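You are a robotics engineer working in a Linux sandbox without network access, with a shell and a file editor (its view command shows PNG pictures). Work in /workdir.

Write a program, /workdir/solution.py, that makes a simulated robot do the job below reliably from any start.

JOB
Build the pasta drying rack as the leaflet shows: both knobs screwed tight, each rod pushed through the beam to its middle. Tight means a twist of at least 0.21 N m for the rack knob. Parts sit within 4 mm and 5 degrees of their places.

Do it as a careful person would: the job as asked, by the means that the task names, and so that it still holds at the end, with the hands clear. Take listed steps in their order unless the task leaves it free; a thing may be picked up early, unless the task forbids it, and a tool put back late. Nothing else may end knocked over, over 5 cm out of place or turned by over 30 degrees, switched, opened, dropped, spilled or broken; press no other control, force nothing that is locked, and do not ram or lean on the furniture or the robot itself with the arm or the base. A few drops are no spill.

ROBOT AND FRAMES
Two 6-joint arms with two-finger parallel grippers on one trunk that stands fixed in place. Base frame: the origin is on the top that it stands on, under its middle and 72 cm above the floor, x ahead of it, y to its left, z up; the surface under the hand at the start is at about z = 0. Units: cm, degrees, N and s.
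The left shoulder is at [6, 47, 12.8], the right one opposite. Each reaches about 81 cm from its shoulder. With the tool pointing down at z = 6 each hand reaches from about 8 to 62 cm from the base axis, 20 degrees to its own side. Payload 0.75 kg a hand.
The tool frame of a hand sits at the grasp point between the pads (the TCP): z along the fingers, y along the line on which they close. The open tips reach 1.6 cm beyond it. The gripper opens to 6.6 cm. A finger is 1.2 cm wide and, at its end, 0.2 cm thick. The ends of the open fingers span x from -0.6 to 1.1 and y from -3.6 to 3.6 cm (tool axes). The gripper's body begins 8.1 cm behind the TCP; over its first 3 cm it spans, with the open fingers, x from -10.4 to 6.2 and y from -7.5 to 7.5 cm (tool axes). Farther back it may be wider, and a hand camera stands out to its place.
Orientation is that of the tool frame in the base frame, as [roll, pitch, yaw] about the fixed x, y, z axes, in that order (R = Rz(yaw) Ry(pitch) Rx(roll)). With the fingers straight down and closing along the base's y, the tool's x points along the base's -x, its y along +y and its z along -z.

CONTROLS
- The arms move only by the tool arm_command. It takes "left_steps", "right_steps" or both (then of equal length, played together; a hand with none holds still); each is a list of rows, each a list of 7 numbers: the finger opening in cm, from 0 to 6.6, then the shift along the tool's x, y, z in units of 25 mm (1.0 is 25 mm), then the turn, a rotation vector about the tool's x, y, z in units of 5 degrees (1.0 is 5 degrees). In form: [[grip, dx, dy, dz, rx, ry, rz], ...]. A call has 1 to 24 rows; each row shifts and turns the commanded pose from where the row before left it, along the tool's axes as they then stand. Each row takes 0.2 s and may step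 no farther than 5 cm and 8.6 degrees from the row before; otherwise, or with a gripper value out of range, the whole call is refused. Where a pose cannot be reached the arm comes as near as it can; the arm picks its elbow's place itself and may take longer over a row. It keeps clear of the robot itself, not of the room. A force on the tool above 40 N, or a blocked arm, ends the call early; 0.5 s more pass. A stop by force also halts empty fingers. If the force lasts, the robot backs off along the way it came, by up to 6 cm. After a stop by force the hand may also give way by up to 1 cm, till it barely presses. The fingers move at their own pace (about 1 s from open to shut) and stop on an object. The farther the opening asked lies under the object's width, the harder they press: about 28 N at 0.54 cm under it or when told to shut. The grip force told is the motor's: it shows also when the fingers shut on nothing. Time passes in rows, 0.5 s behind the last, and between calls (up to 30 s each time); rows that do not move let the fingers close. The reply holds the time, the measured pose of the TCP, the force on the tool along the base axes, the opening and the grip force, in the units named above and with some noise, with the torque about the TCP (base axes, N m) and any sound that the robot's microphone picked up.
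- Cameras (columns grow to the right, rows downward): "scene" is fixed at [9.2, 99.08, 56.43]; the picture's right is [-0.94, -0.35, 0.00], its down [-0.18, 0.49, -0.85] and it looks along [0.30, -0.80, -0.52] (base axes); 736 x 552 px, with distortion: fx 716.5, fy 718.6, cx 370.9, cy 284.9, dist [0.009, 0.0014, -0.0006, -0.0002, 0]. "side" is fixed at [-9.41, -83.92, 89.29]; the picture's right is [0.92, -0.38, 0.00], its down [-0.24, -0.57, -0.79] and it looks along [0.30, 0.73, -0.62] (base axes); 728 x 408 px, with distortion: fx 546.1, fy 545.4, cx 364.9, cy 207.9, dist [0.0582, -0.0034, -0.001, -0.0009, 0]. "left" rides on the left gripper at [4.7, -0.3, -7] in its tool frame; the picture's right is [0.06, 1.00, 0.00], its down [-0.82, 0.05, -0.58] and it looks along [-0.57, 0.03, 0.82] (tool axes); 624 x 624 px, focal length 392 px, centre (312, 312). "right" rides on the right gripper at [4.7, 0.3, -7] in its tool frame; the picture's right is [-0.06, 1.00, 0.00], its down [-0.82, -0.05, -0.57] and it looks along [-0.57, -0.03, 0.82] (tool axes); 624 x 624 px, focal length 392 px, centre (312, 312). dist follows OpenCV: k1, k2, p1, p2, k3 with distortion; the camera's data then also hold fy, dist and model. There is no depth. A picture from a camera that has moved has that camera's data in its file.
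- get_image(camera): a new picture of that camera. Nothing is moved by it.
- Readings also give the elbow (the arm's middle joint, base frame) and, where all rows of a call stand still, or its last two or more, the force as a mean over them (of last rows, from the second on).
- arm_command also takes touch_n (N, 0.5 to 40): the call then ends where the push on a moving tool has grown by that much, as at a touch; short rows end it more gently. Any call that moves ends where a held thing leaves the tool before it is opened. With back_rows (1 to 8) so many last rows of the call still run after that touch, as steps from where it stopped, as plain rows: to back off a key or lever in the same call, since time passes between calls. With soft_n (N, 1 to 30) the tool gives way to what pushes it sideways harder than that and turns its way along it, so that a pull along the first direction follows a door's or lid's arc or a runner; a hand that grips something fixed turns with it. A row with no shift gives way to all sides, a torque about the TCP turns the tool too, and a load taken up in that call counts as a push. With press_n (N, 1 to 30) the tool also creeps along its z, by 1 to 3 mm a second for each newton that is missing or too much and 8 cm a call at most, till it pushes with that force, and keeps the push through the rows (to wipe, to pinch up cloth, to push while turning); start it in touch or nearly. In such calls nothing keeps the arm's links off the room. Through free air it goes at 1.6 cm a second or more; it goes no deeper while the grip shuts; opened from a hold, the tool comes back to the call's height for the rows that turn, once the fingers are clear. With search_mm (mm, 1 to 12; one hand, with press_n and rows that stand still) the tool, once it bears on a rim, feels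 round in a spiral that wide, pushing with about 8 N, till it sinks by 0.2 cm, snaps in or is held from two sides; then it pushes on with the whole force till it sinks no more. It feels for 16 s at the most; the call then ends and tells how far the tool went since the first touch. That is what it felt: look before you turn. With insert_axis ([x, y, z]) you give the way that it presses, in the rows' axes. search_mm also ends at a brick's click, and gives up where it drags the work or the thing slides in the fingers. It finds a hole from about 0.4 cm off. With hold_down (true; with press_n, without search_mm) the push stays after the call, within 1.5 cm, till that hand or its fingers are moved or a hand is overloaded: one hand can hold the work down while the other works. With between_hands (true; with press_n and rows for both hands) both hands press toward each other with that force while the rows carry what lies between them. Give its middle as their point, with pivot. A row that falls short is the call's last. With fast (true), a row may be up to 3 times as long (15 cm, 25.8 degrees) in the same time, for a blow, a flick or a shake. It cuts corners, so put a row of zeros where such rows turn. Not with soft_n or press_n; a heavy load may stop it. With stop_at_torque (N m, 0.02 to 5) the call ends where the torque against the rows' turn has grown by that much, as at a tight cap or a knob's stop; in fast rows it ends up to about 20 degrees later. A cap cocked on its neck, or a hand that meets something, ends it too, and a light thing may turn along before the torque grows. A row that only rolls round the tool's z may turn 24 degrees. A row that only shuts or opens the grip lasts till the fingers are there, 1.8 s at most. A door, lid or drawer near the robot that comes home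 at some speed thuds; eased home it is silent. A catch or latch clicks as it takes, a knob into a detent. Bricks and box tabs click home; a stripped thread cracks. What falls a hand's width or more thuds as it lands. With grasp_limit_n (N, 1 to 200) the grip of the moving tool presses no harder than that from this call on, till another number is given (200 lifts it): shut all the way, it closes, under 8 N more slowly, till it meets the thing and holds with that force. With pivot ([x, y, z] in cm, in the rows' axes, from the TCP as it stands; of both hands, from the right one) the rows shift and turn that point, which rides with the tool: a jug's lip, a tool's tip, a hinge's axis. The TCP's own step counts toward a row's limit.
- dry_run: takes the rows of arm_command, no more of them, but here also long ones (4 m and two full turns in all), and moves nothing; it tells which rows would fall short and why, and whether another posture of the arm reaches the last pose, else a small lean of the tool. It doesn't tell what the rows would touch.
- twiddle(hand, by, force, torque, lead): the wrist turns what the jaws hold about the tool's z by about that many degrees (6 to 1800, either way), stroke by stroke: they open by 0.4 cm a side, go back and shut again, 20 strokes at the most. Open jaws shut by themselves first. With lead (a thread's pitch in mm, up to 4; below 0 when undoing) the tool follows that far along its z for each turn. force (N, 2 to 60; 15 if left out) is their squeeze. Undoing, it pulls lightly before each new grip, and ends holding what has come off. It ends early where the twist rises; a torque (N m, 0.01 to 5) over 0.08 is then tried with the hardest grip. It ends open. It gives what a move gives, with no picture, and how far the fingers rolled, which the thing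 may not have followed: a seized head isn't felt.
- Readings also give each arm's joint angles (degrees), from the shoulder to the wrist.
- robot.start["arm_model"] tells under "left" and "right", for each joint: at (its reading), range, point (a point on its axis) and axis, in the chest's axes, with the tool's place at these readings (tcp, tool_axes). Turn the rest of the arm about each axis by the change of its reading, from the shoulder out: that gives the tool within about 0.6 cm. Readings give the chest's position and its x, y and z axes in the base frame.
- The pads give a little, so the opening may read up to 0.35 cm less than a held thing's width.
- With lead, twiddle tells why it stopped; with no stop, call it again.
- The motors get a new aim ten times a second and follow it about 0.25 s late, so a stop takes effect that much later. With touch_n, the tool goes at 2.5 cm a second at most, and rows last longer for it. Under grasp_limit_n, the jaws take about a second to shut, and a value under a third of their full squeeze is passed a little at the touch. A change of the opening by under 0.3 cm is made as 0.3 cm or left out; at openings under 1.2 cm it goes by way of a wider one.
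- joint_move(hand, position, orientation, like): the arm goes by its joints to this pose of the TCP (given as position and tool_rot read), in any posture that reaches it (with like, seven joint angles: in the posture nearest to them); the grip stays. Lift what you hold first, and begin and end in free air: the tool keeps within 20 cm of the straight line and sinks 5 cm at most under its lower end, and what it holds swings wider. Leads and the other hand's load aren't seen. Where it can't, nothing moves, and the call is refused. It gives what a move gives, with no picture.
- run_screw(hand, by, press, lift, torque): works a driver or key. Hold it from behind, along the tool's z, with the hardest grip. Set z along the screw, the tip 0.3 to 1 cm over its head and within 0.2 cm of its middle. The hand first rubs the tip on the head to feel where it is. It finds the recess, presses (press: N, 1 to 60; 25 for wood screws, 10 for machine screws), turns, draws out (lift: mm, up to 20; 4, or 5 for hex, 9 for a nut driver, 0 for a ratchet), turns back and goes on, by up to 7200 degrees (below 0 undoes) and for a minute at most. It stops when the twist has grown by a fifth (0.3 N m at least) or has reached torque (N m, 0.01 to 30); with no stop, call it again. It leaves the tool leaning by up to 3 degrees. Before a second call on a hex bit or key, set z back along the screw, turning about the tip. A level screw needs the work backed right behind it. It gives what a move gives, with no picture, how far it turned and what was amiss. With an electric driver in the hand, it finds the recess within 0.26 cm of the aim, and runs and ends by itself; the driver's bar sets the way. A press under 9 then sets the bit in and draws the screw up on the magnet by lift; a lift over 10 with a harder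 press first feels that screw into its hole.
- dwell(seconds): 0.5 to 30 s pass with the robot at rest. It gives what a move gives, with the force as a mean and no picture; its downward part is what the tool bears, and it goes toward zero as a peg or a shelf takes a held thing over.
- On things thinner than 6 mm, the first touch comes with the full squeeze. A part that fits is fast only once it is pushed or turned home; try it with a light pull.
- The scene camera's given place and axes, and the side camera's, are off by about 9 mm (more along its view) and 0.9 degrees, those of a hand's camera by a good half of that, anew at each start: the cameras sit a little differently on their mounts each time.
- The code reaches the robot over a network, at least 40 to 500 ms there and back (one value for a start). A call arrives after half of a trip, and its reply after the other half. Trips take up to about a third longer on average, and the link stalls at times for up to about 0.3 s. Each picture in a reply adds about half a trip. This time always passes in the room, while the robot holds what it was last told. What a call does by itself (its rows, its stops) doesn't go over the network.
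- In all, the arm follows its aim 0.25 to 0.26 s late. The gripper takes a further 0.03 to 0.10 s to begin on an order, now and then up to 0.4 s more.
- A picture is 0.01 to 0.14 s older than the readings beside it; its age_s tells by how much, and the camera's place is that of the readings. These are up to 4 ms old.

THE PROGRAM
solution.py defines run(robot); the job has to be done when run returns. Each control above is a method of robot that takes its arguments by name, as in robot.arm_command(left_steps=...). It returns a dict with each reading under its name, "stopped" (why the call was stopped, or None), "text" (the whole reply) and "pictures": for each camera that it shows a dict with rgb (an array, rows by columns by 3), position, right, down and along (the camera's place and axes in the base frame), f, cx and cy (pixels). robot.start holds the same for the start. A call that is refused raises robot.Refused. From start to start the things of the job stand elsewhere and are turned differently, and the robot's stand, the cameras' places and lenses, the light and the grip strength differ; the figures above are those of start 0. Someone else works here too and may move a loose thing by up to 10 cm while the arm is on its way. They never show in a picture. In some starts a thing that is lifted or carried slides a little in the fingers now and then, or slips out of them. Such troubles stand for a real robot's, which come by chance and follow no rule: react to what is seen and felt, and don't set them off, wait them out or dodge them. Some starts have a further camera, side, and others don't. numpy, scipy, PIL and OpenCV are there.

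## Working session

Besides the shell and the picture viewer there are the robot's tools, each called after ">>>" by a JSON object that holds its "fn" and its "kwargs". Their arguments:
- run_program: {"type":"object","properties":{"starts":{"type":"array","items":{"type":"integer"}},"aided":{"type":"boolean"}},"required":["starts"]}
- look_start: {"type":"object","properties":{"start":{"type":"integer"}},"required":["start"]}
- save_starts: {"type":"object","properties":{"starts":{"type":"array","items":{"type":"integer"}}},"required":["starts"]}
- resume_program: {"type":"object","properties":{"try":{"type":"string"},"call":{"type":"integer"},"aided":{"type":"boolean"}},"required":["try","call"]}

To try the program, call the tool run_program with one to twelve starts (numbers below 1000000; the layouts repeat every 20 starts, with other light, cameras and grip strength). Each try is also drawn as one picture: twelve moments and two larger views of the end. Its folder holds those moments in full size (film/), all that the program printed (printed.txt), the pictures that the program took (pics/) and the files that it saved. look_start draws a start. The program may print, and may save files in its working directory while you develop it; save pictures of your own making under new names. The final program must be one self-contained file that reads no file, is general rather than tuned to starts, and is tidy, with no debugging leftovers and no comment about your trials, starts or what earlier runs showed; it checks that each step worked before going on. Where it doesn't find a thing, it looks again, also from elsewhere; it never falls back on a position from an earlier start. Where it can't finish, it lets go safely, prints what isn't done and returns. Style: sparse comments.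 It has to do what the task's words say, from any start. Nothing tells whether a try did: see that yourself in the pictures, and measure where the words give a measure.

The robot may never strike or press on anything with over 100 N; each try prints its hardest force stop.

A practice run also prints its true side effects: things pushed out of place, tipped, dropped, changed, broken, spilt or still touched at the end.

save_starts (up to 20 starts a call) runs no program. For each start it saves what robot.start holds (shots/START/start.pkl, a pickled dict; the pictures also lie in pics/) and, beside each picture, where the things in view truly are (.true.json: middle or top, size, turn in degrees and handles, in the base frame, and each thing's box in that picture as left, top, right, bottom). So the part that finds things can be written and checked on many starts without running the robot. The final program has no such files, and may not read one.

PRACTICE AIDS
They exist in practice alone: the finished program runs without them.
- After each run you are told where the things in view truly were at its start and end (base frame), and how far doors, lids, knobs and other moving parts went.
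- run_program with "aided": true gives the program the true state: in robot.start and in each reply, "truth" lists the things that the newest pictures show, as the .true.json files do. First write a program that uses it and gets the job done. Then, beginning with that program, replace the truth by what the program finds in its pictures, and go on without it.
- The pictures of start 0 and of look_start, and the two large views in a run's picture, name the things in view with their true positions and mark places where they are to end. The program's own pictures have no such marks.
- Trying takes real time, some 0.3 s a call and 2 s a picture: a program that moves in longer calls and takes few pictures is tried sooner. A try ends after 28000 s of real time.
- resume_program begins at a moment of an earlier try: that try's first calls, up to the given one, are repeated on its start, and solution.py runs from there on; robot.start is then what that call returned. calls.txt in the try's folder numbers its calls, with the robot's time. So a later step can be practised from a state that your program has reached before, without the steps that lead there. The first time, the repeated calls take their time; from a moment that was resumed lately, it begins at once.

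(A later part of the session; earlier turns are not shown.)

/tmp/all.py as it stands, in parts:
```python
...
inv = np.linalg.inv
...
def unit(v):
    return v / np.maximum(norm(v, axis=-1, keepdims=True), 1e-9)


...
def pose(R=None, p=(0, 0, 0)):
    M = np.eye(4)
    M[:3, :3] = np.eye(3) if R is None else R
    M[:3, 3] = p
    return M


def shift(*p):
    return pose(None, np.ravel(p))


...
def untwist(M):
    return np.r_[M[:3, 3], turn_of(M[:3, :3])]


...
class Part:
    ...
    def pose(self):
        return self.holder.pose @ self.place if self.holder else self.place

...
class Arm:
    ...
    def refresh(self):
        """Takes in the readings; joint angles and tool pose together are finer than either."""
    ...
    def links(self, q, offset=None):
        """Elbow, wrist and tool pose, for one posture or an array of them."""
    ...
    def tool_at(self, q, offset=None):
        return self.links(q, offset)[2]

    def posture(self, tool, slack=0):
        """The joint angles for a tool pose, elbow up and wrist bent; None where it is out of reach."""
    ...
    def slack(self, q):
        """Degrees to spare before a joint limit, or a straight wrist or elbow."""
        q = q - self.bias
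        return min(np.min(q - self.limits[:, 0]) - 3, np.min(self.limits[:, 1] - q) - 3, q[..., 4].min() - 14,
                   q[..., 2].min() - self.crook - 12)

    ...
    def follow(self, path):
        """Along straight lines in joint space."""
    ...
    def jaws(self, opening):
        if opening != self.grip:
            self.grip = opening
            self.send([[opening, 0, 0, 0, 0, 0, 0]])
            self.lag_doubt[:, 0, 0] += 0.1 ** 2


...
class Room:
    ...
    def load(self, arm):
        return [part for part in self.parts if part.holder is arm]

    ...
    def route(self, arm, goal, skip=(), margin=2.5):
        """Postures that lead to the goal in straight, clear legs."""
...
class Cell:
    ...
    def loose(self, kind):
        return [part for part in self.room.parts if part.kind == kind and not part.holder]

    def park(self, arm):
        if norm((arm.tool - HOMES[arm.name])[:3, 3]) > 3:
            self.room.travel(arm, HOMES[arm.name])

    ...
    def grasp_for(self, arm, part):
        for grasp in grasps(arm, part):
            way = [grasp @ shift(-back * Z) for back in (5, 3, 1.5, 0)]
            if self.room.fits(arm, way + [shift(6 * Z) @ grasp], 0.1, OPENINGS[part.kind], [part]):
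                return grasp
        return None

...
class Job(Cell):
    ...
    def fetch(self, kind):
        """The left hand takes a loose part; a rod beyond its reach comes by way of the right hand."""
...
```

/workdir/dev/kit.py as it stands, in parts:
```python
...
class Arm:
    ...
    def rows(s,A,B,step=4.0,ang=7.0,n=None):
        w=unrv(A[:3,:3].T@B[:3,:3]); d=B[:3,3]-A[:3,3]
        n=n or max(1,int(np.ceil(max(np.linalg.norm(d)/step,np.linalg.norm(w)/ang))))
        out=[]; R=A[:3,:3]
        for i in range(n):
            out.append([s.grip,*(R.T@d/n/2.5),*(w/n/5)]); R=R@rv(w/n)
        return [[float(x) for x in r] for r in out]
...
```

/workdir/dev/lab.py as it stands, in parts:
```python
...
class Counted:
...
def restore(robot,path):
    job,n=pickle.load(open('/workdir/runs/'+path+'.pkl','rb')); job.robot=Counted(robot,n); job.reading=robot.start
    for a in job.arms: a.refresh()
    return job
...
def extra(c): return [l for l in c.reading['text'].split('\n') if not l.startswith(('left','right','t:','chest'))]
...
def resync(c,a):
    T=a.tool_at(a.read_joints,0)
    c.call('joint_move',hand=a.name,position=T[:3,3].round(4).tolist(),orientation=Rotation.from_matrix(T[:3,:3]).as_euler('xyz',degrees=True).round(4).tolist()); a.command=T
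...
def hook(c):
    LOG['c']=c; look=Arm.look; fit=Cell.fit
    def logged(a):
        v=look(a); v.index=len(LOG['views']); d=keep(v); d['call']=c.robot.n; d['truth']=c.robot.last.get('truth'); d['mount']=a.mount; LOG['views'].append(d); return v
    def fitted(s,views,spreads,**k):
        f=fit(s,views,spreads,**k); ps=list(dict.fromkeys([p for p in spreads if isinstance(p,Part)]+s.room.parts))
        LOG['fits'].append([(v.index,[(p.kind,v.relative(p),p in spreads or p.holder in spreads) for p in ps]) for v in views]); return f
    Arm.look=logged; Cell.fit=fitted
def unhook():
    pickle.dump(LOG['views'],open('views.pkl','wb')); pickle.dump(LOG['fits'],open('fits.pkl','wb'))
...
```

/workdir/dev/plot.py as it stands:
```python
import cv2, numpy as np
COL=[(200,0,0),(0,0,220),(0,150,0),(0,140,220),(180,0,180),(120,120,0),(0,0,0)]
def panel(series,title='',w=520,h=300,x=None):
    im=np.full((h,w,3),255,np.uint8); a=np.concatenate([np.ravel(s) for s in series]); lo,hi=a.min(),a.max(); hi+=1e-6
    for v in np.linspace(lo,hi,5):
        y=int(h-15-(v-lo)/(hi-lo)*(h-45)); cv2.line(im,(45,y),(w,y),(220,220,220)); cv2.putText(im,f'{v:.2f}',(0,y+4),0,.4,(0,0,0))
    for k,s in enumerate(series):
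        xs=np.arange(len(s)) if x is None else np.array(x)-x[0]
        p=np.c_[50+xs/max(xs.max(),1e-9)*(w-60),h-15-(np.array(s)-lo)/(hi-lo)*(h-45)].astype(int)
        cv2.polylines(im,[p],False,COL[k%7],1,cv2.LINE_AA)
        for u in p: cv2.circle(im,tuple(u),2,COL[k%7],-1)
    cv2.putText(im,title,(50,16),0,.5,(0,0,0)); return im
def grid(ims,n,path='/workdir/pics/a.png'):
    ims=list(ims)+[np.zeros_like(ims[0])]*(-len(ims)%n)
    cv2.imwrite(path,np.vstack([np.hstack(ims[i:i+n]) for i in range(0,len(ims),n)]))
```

View /workdir/pics/a.png

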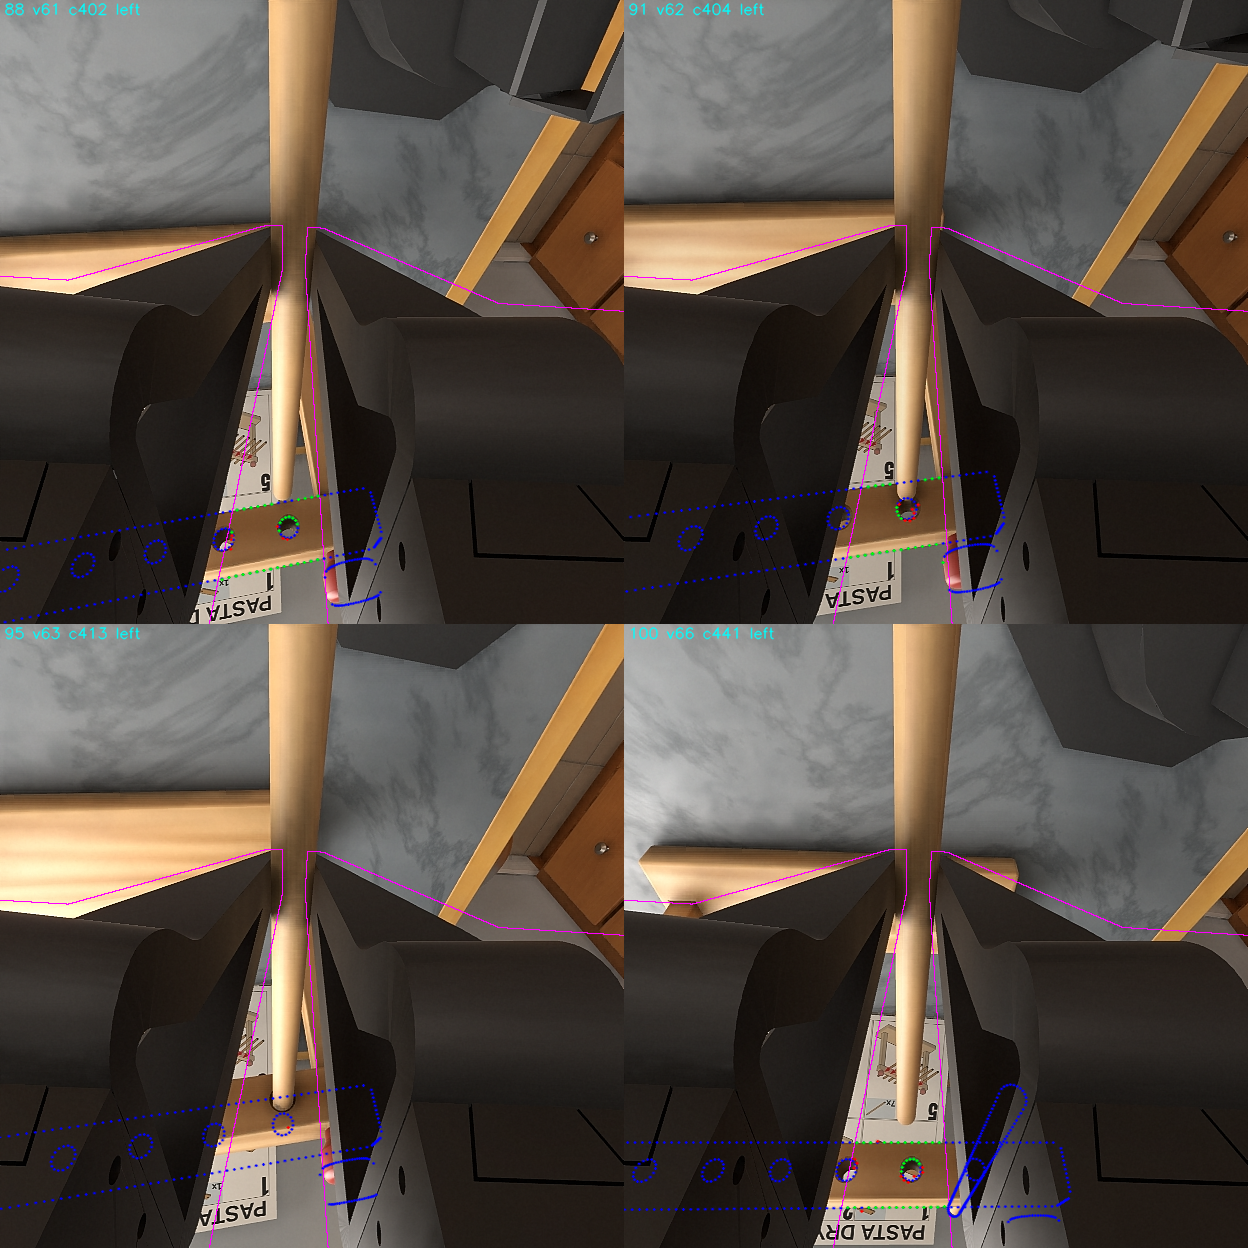

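```bash
cd /workdir; ls runs/034_start0 | head -40; cat > dev/t25.py <<'E'
import sys; sys.path.insert(0,'/workdir/dev')
from lab import *
c,n=pickle.load(open('/workdir/runs/034_start0/c10.pkl','rb'))
D=pickle.load(open('/workdir/runs/034_start0/views.pkl','rb'))
a=c.left
print(c.right.tool[:3,3], a.bias, a.limits)
print(D[-1]['joints'], D[-1]['tool'][:3,3])
a.joints=D[-1]['joints']+a.bias; a.tool=a.tool_at(a.joints)
rod=sorted(c.loose('rod'),key=lambda p:-p.pose[1,3])[0]
g=c.grasp_for(a,rod); h=g@shift(-5*Z)
print(g, a.posture(g), a.posture(h), a.slack(a.posture(h)))
print(c.room.route(a,a.posture(h,-3)))
E
python dev/t25.py
```

```text
c0.pkl
c1.pkl
c10.pkl
c2.pkl
c3.pkl
c4.pkl
c5.pkl
c6.pkl
c7.pkl
c8.pkl
c9.pkl
calls.txt
film
film.png
fits.pkl
pics
printed.txt
solution.py
views.pkl
[ 25.76 -26.25  24.1 ] [-0.86  0.1   0.04  1.35 -2.43 -2.56] [[-175.  175.]
 [-104.   70.]
 [   2.  178.]
 [-175.  175.]
 [-105.  126.]
 [-175.  175.]]
[ -56.32   51.4    21.22  -13.1    87.43 -135.61] [36.89 -8.41 17.67]
[[ -0.98   0.08   0.18  32.24]
 [  0.01   0.94  -0.35 -12.67]
 [ -0.19  -0.34  -0.92   2.75]
 [  0.     0.     0.     1.  ]] [-66.69  53.57  45.54   1.71  57.76 -64.61] [-66.82  45.55  51.9    1.74  59.42 -64.7 ] 21.55655542058925
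[array([-66.82,  45.55,  51.9 ,   1.74,  59.42, -64.7 ])]
```

```bash
cd /workdir; cp solution.py dev/runner.py; cat > solution.py <<'E'
import sys,time; sys.path.insert(0,'/workdir/dev')
from lab import *
def run(robot):
    c=Job(Counted(robot)); o,_=pickle.load(open('/workdir/runs/034_start0/c10.pkl','rb'))
    for a,b in zip(c.arms,o.arms): a.bias,a.mount,a.offset,a.lag=b.bias,b.mount,b.offset,b.lag; a.refresh()
    a=c.left; print(a.crook)
    c.room.fixtures["clutter"] = (shift(30, 0, 0), np.array([40, 90, 3]))
    c.park(c.right); a.jaws(2.8)
    q=np.array([-56.32,51.4,21.22,-13.1,87.43,-135.61])+a.bias
    a.follow(c.room.route(a,q)); print(a.joints,q,c.reading['text'])
    send=a.send
    def s(rows,**k):
        print(len(rows)); print(robot.dry_run(left_steps=np.round(rows[:24],4).tolist())['text']); return send(rows,**k)
    a.send=s
    a.follow([np.array([-66.82,45.55,51.9,1.74,59.42,-64.7])]); print(a.joints,c.reading['text'])
E
```

```text
(no output)
```

>>> {"fn": "run_program", "kwargs": {"starts": [0], "aided": true}}

```text
start 0: the program ran to its end; ended at 14 s after 5 calls; force stops 0; side effects: none; picture: runs/035_start0/film.png
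truly, at the start (base frame, cm): drying rack base middle [34.4, 22.9, 1.3], turned -83.0 degrees; drilled beam middle [48.3, 23.4, 1.4], turned -91.0 degrees; rack post middle [39.4, 53.5, 1.1], turned -108.0 degrees; rack post middle [35.2, 44.5, 1.1], turned -93.0 degrees; drying rod middle [36.2, -1.1, 1.7], turned -94.0 degrees; drying rod middle [35.2, -5.0, 1.7], turned -94.0 degrees; drying rod middle [35.4, -9.1, 1.7], turned -94.0 degrees; drying rod middle [35.5, -13.1, 1.7], turned -94.0 degrees; drying rod middle [34.5, -17.0, 1.7], turned -94.0 degrees; drying rod middle [34.4, -21.0, 1.7], turned -94.0 degrees; drying rod middle [33.5, -25.0, 1.7], turned -94.0 degrees; rack knob middle [17.8, 19.3, 1.2], turned 52.0 degrees; rack knob middle [14.2, 33.3, 1.2], turned 30.0 degrees; rod rest middle [35.0, -13.1, 1.0], turned -94.0 degrees; press barrel middle [32.0, -34.5, 4.8], turned -90.0 degrees; bronze pasta die middle [23.5, -34.0, 0.8], turned 0.0 degrees
truly, at the end (base frame, cm): drying rack base middle [34.4, 22.9, 1.3], turned -83.0 degrees; drilled beam middle [48.3, 23.4, 1.4], turned -91.0 degrees; rack post middle [39.4, 53.5, 1.1], turned -108.0 degrees; rack post middle [35.2, 44.5, 1.1], turned -93.0 degrees; drying rod middle [36.2, -1.1, 1.7], turned -94.0 degrees; drying rod middle [35.2, -5.0, 1.7], turned -94.0 degrees; drying rod middle [35.4, -9.1, 1.7], turned -94.0 degrees; drying rod middle [35.5, -13.1, 1.7], turned -94.0 degrees; drying rod middle [34.5, -17.0, 1.7], turned -94.0 degrees; drying rod middle [34.4, -21.0, 1.7], turned -94.0 degrees; drying rod middle [33.5, -25.0, 1.7], turned -94.0 degrees; rack knob middle [17.8, 19.3, 1.2], turned 52.0 degrees; rack knob middle [14.2, 33.3, 1.2], turned 30.0 degrees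; rod rest middle [35.0, -13.1, 1.0], turned -94.0 degrees; press barrel middle [32.0, -34.5, 4.8], turned -90.0 degrees; bronze pasta die middle [23.5, -34.0, 0.8], turned 0.0 degrees
11.221259597241735
[ -56.69   54.17   16.75  -11.63   87.21 -136.21] [ -57.18   51.5    21.26  -11.75   85.   -138.17] t: 10.0
left_position: [37.46, -7.36, 17.14]
left_tool_rot: [-174.0, -22.6, -105.5]
left_force: [-2.5, 4.2, -0.4]
left_wrist_torque: [-0.05, -0.09, 0.02]
left_width: 2.8
left_grasp_force: 0.0
left_joint angles: [55.8, 54.1, 0.0, 16.7, 13.0, 89.6, 133.6]
left_elbow: [21.6, 24.0, 25.59]
right_position: [25.57, -25.88, 23.99]
right_tool_rot: [179.7, -1.7, 179.6]
right_force: [2.4, 3.0, 1.8]
right_wrist_torque: [-0.08, 0.04, -0.01]
right_width: 6.61
right_grasp_force: 0.1
right_joint angles: [46.2, -12.9, 0.0, 101.8, 1.5, 92.0, 46.7]
right_elbow: [5.39, -47.61, 43.39]
left joints allow a turn about the tool's z of: [310.0, -40.0]
chest position: [-0.0, -0.01, 12.8]
chest axes: [[1.0, 0.0, 0.0], [0.0, 1.0, 0.0], [0.0, 0.0, 1.0]]
17
every row is in reach
[-66.83  45.84  53.1    1.58  58.35 -64.5 ] t: 14.4
left_position: [31.41, -9.85, 6.17]
left_tool_rot: [-161.9, 9.7, 177.5]
left_force: [4.0, -8.6, -0.7]
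left_wrist_torque: [0.05, 0.1, 0.05]
left_width: 2.8
left_grasp_force: 0.1
left_joint angles: [66.0, 45.8, 0.0, 53.1, -0.2, 60.8, 61.9]
left_elbow: [16.38, 23.58, 29.5]
right_position: [25.56, -25.89, 23.99]
right_tool_rot: [179.6, -1.7, 179.5]
right_force: [0.7, 1.8, 1.0]
right_wrist_torque: [-0.08, 0.03, 0.0]
right_width: 6.61
right_grasp_force: 0.2
right_joint angles: [46.2, -12.9, 0.0, 101.8, 1.5, 92.0, 46.7]
right_elbow: [5.4, -47.7, 43.4]
left joints allow a turn about the tool's z of: [230.0, -110.0]
chest position: [-0.0, -0.01, 12.8]
chest axes: [[1.0, 0.0, 0.0], [0.0, 1.0, 0.0], [0.0, 0.0, 1.0]]
```

```bash
cd /workdir; cat > solution.py <<'E'
import sys,time; sys.path.insert(0,'/workdir/dev')
from lab import *
def run(robot):
    c=restore(robot,'034_start0/c10'); hook(c)
    for a in c.arms: resync(c,a)
    a=c.left; send=a.send
    def s(rows,**k):
        t=c.reading['t']
        if len(rows)>1: print(len(rows),robot.dry_run(left_steps=np.round(rows[:24],4).tolist())['text'][:400])
        r=send(rows,**k); print('  took',round(c.reading['t']-t,1),a.joints,untwist(inv(a.command)@a.tool_at(a.read_joints,0)),[l for l in extra(c) if 'joints allow' not in l],{k:v for k,v in c.reading.items() if not k.startswith(('left','right','chest','pict','truth','text'))}); return r
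    a.send=s
    try: c.fetch('rod')
    except Trouble as e: print('TROUBLE',e); print(c.reading['text'])
    finally: unhook()
E
```

```text
(no output)
```

>>> {"fn": "resume_program", "kwargs": {"try": "034_start0", "call": 500, "aided": true}}

```text
start 0: the program ran to its end; ended at 1035 s after 19 calls; force stops 0; side effects: none; picture: runs/036_start0/film.png
truly, at the start (base frame, cm): drying rack base middle [34.4, 22.9, 1.3], turned -83.0 degrees; drilled beam middle [48.3, 23.4, 1.4], turned -91.0 degrees; rack post middle [39.4, 53.5, 1.1], turned -108.0 degrees; rack post middle [35.2, 44.5, 1.1], turned -93.0 degrees; drying rod middle [36.2, -1.1, 1.7], turned -94.0 degrees; drying rod middle [35.2, -5.0, 1.7], turned -94.0 degrees; drying rod middle [35.4, -9.1, 1.7], turned -94.0 degrees; drying rod middle [35.5, -13.1, 1.7], turned -94.0 degrees; drying rod middle [34.5, -17.0, 1.7], turned -94.0 degrees; drying rod middle [34.4, -21.0, 1.7], turned -94.0 degrees; drying rod middle [33.5, -25.0, 1.7], turned -94.0 degrees; rack knob middle [17.8, 19.3, 1.2], turned 52.0 degrees; rack knob middle [14.2, 33.3, 1.2], turned 30.0 degrees; rod rest middle [35.0, -13.1, 1.0], turned -94.0 degrees; press barrel middle [32.0, -34.5, 4.8], turned -90.0 degrees; bronze pasta die middle [23.5, -34.0, 0.8], turned 0.0 degrees
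truly, at the end (base frame, cm): drying rack base middle [33.6, 27.6, 1.3], turned -83.0 degrees; drilled beam middle [33.8, 27.7, 23.9], turned -83.0 degrees; rack post middle [35.5, 13.8, 13.5], turned -173.0 degrees; rack post middle [32.1, 41.5, 13.5], turned -174.0 degrees; drying rod middle [32.3, 38.4, 23.9], turned -83.0 degrees; drying rod middle [32.8, 34.9, 23.9], turned -83.0 degrees; drying rod middle [33.4, 31.3, 23.9], turned -83.0 degrees; drying rod middle [35.5, -13.0, 1.7], turned -94.0 degrees; drying rod middle [34.5, -16.9, 1.7], turned -95.0 degrees; drying rod middle [34.3, -20.9, 1.7], turned -95.0 degrees; drying rod middle [33.5, -24.9, 1.7], turned -95.0 degrees; rack knob middle [32.2, 41.5, 26.5], turned -124.0 degrees; rack knob middle [35.6, 13.8, 26.5], turned 157.0 degrees; rod rest middle [35.0, -12.9, 1.0], turned -95.0 degrees; press barrel middle [32.0, -34.5, 4.8], turned -90.0 degrees; bronze pasta die middle [23.5, -34.0, 0.8], turned 0.0 degrees
  took 1.5 [-41.35 -18.57  97.15   9.31  93.24 -47.27] [ 0.03 -0.01  0.13 -0.24  0.22  0.03] [] {'stopped': None, 't': 1012.8}
26 every row is in reach
  took 7.0 [ -58.15   47.31   29.86  -12.41   80.91 -136.55] [-0.31  0.14  0.95 -0.74 -0.79  0.23] [] {'stopped': None, 't': 1019.8}
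f1   locate rod 0.99 141 [-0.1   0.13 -0.05]
  took 2.0 [ -58.11   47.43   29.66  -12.44   80.98 -136.98] [-0.32  0.1   0.96 -0.73 -0.77 -0.21] [] {'stopped': None, 't': 1023.0}
18 every row is in reach
  took 4.5 [-66.72  46.05  52.94   1.55  59.39 -64.28] [ 0.46  1.02  2.1  -2.17  1.39 -0.31] [] {'stopped': None, 't': 1027.5}
f2   locate rod 0.9 106 [0.02 0.04 0.01]
5 every row is in reach
  took 2.3 [-66.73  50.11  48.36   1.78  57.18 -64.45] [ 0.42  0.8   0.81 -1.47  1.    0.12] [] {'stopped': None, 't': 1031.0}
9 every row is in reach
  took 2.6 [-66.74  52.07  47.21   1.77  56.56 -65.09] [ 0.37  0.62  0.67 -0.92  0.59 -0.13] [] {'stopped': None, 't': 1033.6}
f2   grasp off [-0.18 -0.42 -0.69  0.93 -0.45 -0.35]
3 every row is in reach
  took 1.6 [-66.85  45.82  54.27   1.85  58.56 -64.6 ] [ 0.55  1.25  2.22 -2.08  1.16 -0.16] [] {'stopped': None, 't': 1035.2}
TROUBLE missed the rod
t: 1035.2
left_position: [31.24, -9.32, 5.43]
left_tool_rot: [-163.2, 9.3, 177.3]
left_force: [2.0, -4.5, -1.5]
left_wrist_torque: [-0.08, -0.07, -0.02]
left_width: 2.76
left_grasp_force: 0.1
left_joint angles: [66.0, 45.7, 0.0, 54.2, -0.5, 61.0, 62.0]
left_elbow: [16.4, 23.61, 29.49]
right_position: [25.18, -26.23, 23.89]
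right_tool_rot: [178.7, -2.3, 178.8]
right_force: [-0.5, -0.6, -0.2]
right_wrist_torque: [0.01, -0.01, -0.02]
right_width: 6.61
right_grasp_force: 0.1
right_joint angles: [45.4, -14.1, 0.0, 103.1, 2.6, 91.6, 46.6]
right_elbow: [4.91, -48.1, 43.42]
left joints allow a turn about the tool's z of: [230.0, -110.0]
chest position: [-0.0, -0.01, 12.8]
chest axes: [[1.0, 0.0, 0.0], [0.0, 1.0, 0.0], [0.0, 0.0, 1.0]]
```

```bash
cd /workdir; cat > solution.py <<'E'
import sys,time; sys.path.insert(0,'/workdir/dev')
from lab import *
def run(robot):
    c=Job(Counted(robot)); a=c.left
    def rep(tag,t): print(tag,round(c.reading['t']-t,1),a.joints,a.tool[:3,3],a.command[:3,3],[l for l in extra(c) if 'joints allow' not in l],c.reading['stopped'])
    t=0; rep('start',0); resync(c,a); rep('resync',t)
    c.park(c.right)
    q=np.array([-30,35,35,0,95,0.]); t=c.reading['t']; a.follow([q]); rep('near',t)
    d=a.tool[:3,:3].T@unit(a.links(a.joints)[1]-a.shoulder)
    t=c.reading['t']; a.send([[6.6,*d*0.4,0,0,0]]*10); rep('out',t)
    t=c.reading['t']; a.send([[6.6,*-d*0.4,0,0,0]]*10); rep('back',t)
    t=c.reading['t']; a.send([[6.6,*d*0.4,0,0,0]]*10+[[6.6,*-d*0.4,0,0,0]]*10); rep('out and back',t)
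    t=c.reading['t']; a.send([[6.6,0,0,0,0,0,0]]*3); rep('still',t)
E
```

```text
(no output)
```

>>> {"fn": "run_program", "kwargs": {"starts": [0], "aided": true}}

```text
start 0: the program ran to its end; ended at 18 s after 7 calls; force stops 0; side effects: none; picture: runs/037_start0/film.png
truly, at the start (base frame, cm): drying rack base middle [34.4, 22.9, 1.3], turned -83.0 degrees; drilled beam middle [48.3, 23.4, 1.4], turned -91.0 degrees; rack post middle [39.4, 53.5, 1.1], turned -108.0 degrees; rack post middle [35.2, 44.5, 1.1], turned -93.0 degrees; drying rod middle [36.2, -1.1, 1.7], turned -94.0 degrees; drying rod middle [35.2, -5.0, 1.7], turned -94.0 degrees; drying rod middle [35.4, -9.1, 1.7], turned -94.0 degrees; drying rod middle [35.5, -13.1, 1.7], turned -94.0 degrees; drying rod middle [34.5, -17.0, 1.7], turned -94.0 degrees; drying rod middle [34.4, -21.0, 1.7], turned -94.0 degrees; drying rod middle [33.5, -25.0, 1.7], turned -94.0 degrees; rack knob middle [17.8, 19.3, 1.2], turned 52.0 degrees; rack knob middle [14.2, 33.3, 1.2], turned 30.0 degrees; rod rest middle [35.0, -13.1, 1.0], turned -94.0 degrees; press barrel middle [32.0, -34.5, 4.8], turned -90.0 degrees; bronze pasta die middle [23.5, -34.0, 0.8], turned 0.0 degrees
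truly, at the end (base frame, cm): drying rack base middle [34.4, 22.9, 1.3], turned -83.0 degrees; drilled beam middle [48.3, 23.4, 1.4], turned -91.0 degrees; rack post middle [39.4, 53.5, 1.1], turned -108.0 degrees; rack post middle [35.2, 44.5, 1.1], turned -93.0 degrees; drying rod middle [36.2, -1.1, 1.7], turned -94.0 degrees; drying rod middle [35.2, -5.0, 1.7], turned -94.0 degrees; drying rod middle [35.4, -9.1, 1.7], turned -94.0 degrees; drying rod middle [35.5, -13.1, 1.7], turned -94.0 degrees; drying rod middle [34.5, -17.0, 1.7], turned -94.0 degrees; drying rod middle [34.4, -21.0, 1.7], turned -94.0 degrees; drying rod middle [33.5, -25.0, 1.7], turned -94.0 degrees; rack knob middle [17.8, 19.3, 1.2], turned 52.0 degrees; rack knob middle [14.2, 33.3, 1.2], turned 30.0 degrees; drying rack leaflet middle [65.9, 21.9, 11.8], turned -89.0 degrees; press barrel middle [32.0, -34.5, 4.8], turned -90.0 degrees; bronze pasta die middle [23.5, -34.0, 0.8], turned 0.0 degrees
start 0.0 [-16.11 -12.12  80.39   0.01 112.39 -16.2 ] [32.1  39.45 34.52] [32.1  39.45 34.52] [] None
resync 0.9 [-16.13 -12.07  80.4    0.02 112.39 -16.21] [32.12 39.44 34.49] [32.1  39.45 34.52] [] None
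near 3.1 [-30.25  36.08  33.7   -0.09  95.79   0.02] [54.03 18.94 24.57] [54.13 18.94 25.36] [] None
out 1.1 [-30.25  45.69  13.51  -0.1  105.12   0.06] [55.05 18.35 25.63] [61.34 14.7  30.83] [] None
back 2.7 [-30.17  15.11  78.5   -0.08  72.49   0.32] [47.76 22.69 18.93] [54.13 18.94 25.36] [] None
out and back 4.7 [-30.17  15.22  78.14  -0.1   72.73   0.37] [47.8  22.65 19.04] [54.13 18.94 25.36] [] None
still 1.3 [-30.16  15.16  78.39  -0.09  72.59   0.38] [47.77 22.69 18.95] [54.13 18.94 25.36] [] None
```

```bash
cd /workdir; cat > dev/t25.py <<'E'
import sys; sys.path.insert(0,'/workdir/dev')
from lab import *
for k in range(11):
    c,n=pickle.load(open(f'/workdir/runs/034_start0/c{k}.pkl','rb')); a=c.left
    print(k,a.lag[:,0],a.lag[:,1],a.joints.round())
E
python dev/t25.py; cat dev/lay.py; python - <<'E'
import json,glob
for s in range(20):
    T={}
    for f in glob.glob(f'/workdir/shots/{s}/pics/*.true.json'):
        d=json.load(open(f)); d=d if isinstance(d,list) else d.get('things',d)
        for t in d: T[(t['name'],tuple(t['centre']))]=t
    print(s,*['%s%s y%d'%(n.split()[-1][:4],list(c[:2]),t['yaw']) for (n,c),t in sorted(T.items()) if n.split()[-1] in('base','rest','knob','beam')])
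E
```

```text
0 [ 0.68  0.01 -0.09 -0.35  0.06  0.23] [0.13 0.39 0.25 0.29 0.06 0.05] [ 27. -29. 103.  -0. 106.  27.]
1 [ 0.33  0.17  0.07 -0.4   0.16  0.4 ] [0.05 0.14 0.24 0.05 0.21 0.33] [ 27. -28. 104.  -1. 105.  27.]
2 [ 0.04  0.41  0.1   0.58 -0.13 -0.28] [0.07 0.42 0.46 0.33 0.11 0.07] [-31.   7. 122. -77.  40. -71.]
3 [-0.19 -0.13  0.16 -0.26  0.36 -0.27] [0.09 0.38 0.33 0.25 0.09 0.19] [ 23.  -4. 135. -52.  76. -48.]
4 [-0.08  0.16 -0.46  0.24  0.34 -0.22] [0.1  0.47 0.39 0.29 0.12 0.23] [-20.  -5.  83. -17. 100. -99.]
5 [ 0.28 -0.23  0.29  0.03  0.13  0.28] [0.19 0.59 0.46 0.09 0.26 0.15] [-23. -11.  90. -17.  90.  59.]
6 [-0.06  0.14  0.38 -0.04 -0.39 -0.63] [0.11 0.82 0.29 0.05 0.06 0.05] [-48.  28.  28.  -1. 123. -30.]
7 [ 0.44  0.41 -0.23 -0.28 -0.06 -0.93] [0.06 0.55 0.45 0.05 0.13 0.05] [-13. -13.  85.   1. 108. -80.]
8 [-0.25  0.42 -0.34 -0.02  0.45 -1.43] [0.09 0.33 0.44 0.07 0.12 0.06] [-36. -22. 101.  16.  98. -41.]
9 [ 0.02  0.7  -0.2   0.33 -0.06 -2.  ] [0.13 0.21 0.37 0.07 0.13 0.18] [-34. -23. 100.   8.  93. -41.]
10 [-0.41  0.23 -0.14  0.53  0.23 -2.  ] [0.08 0.26 0.24 0.06 0.1  0.05] [-41. -19.  97.   9.  93. -47.]
import sys,json; sys.path.insert(0,'/workdir/dev')
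from lab import *
from plot import grid
def things(s):
    T={}
    for f in glob.glob(f'/workdir/shots/{s}/pics/*.true.json'):
        for t in json.load(open(f))['things']: T[(t['name'],tuple(t['centre']))]=t
    return list(T.values())
class Fake:
    def __init__(s,n): s.start=pickle.load(open(f'/workdir/shots/{n}/start.pkl','rb'))
def world(s):
    c=Job(Fake(s)); T=things(s)
    b=[t for t in T if t['name']=='drying rack base'][0]
    c.base=Part('base',pose(rot(Z*((b['yaw']+180)%180-90)),b['centre']))
    from_truth(c,T,np.zeros(3)); return c,T
if __name__=='__main__':
    ims=[]
    for s in range(20):
        im=np.full((200,390,3),255,np.uint8); f=lambda p:(int((72-p[1])*3),int((62-p[0])*3))
        for t in things(s):
            R=rot(Z*t['yaw']); sz=np.array(t['size'],float)
            if t['name']=='rack post': sz=np.array([2.2,25.9,2])
            P=[np.array(t['centre'])+R@(sz/2*[a,b,0]) for a,b in((1,1),(1,-1),(-1,-1),(-1,1))]
            cv2.polylines(im,[np.array([f(p) for p in P])],1,(0,0,255) if 'knob' in t['name'] else (0,0,0),1,cv2.LINE_AA)
        c,_=world(s)
        for a in c.arms: cv2.circle(im,f(a.shoulder),12,(255,0,0)); 
        cv2.circle(im,f(c.left.shoulder),45*3,(255,150,0)); cv2.putText(im,str(s),(4,14),0,.5,(0,0,0)); cv2.rectangle(im,(0,0),(389,199),(128,128,128))
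        ims.append(im)
        if s<4: print(c.left.lengths,c.left.shoulder,c.left.crook,c.left.limits.tolist())
    grid(ims,4)
0 beam[48.3, 23.4] y-91 base[34.4, 22.9] y-83 knob[14.2, 33.3] y30 knob[17.8, 19.3] y52 rest[35.0, -13.1] y-94
1 beam[47.6, 35.5] y-92 base[36.1, 35.0] y-92 knob[19.3, 26.6] y83 knob[21.5, 41.0] y-57
2 beam[45.9, 9.3] y-94 base[33.2, 10.2] y-94 knob[12.3, 21.0] y174 knob[23.0, 13.1] y-98 rest[30.0, -22.5] y-97
3 beam[45.9, 9.9] y-86 base[35.4, 11.5] y-93 knob[12.1, 13.2] y132 knob[24.7, 20.9] y83 rest[29.3, -22.4] y-98
4 beam[46.5, 13.3] y-85 base[35.1, 12.7] y87 knob[20.9, 4.5] y-61 knob[22.9, 13.5] y108 rest[36.0, -20.9] y-83
5 beam[43.8, 16.1] y84 base[31.9, 17.5] y-94 knob[15.5, 21.3] y102 knob[19.3, 8.9] y-29 rest[30.0, -17.4] y-93
6 beam[45.6, 23.8] y89 base[34.2, 22.9] y-89 knob[11.6, 17.6] y37 knob[23.6, 27.4] y158 rest[21.1, -14.2] y-80
7 beam[44.0, 13.8] y-90 base[33.2, 14.2] y-83 knob[14.2, 4.9] y-27 knob[20.7, 22.2] y-24 rest[24.4, -18.6] y-96
8 beam[45.5, 22.0] y-89 base[34.9, 24.8] y-84 knob[9.2, 21.4] y-14 knob[15.6, 33.1] y-147
9 beam[48.3, 6.0] y-93 base[31.8, 14.7] y-90 knob[17.0, 2.6] y-137 knob[21.6, 13.9] y126 rest[30.8, -21.6] y-91
10 beam[42.5, 15.0] y-99 base[30.2, 13.4] y-87 knob[16.9, 26.0] y-145 knob[18.7, 18.0] y74 rest[24.3, -22.1] y-104
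11 beam[44.6, 8.7] y-82 base[31.4, 11.8] y-88 knob[10.8, 15.8] y-3 knob[19.7, 12.5] y156 rest[25.0, -20.9] y-100
12 beam[41.4, 22.9] y-92 base[30.5, 20.1] y-90 knob[15.9, 28.0] y-59 knob[21.2, 36.7] y-53
13 beam[44.6, 16.0] y-83 base[30.6, 11.3] y-97 knob[18.2, 18.8] y-1 knob[28.1, 48.7] y-149 rest[25.8, -24.0] y-90
14 beam[46.0, 16.8] y-93 base[36.1, 21.1] y-88 knob[18.5, 33.2] y3 knob[23.9, 24.4] y-100 rest[23.8, -14.7] y-95
15 beam[47.1, 19.0] y-84 base[32.2, 18.9] y-82 knob[13.5, 19.0] y34 knob[18.2, 5.9] y-105 rest[31.8, -16.8] y-72
16 beam[45.7, 14.3] y-91 base[35.6, 13.0] y-88 knob[13.9, 6.6] y-32 knob[23.9, 25.5] y43 rest[31.1, -21.8] y-102
17 beam[46.5, 15.9] y-96 base[33.9, 15.9] y-88 knob[8.8, 24.2] y-92 knob[23.7, 0.4] y132 rest[36.4, -18.3] y-99
18 beam[45.1, 33.5] y-90 base[35.4, 30.7] y-87 knob[23.0, 24.8] y51 knob[24.3, 34.4] y-40
19 beam[44.0, 15.5] y93 base[30.4, 10.6] y-87 knob[14.3, 9.1] y-62 knob[20.2, -4.7] y-108 rest[35.3, -21.1] y-89
```

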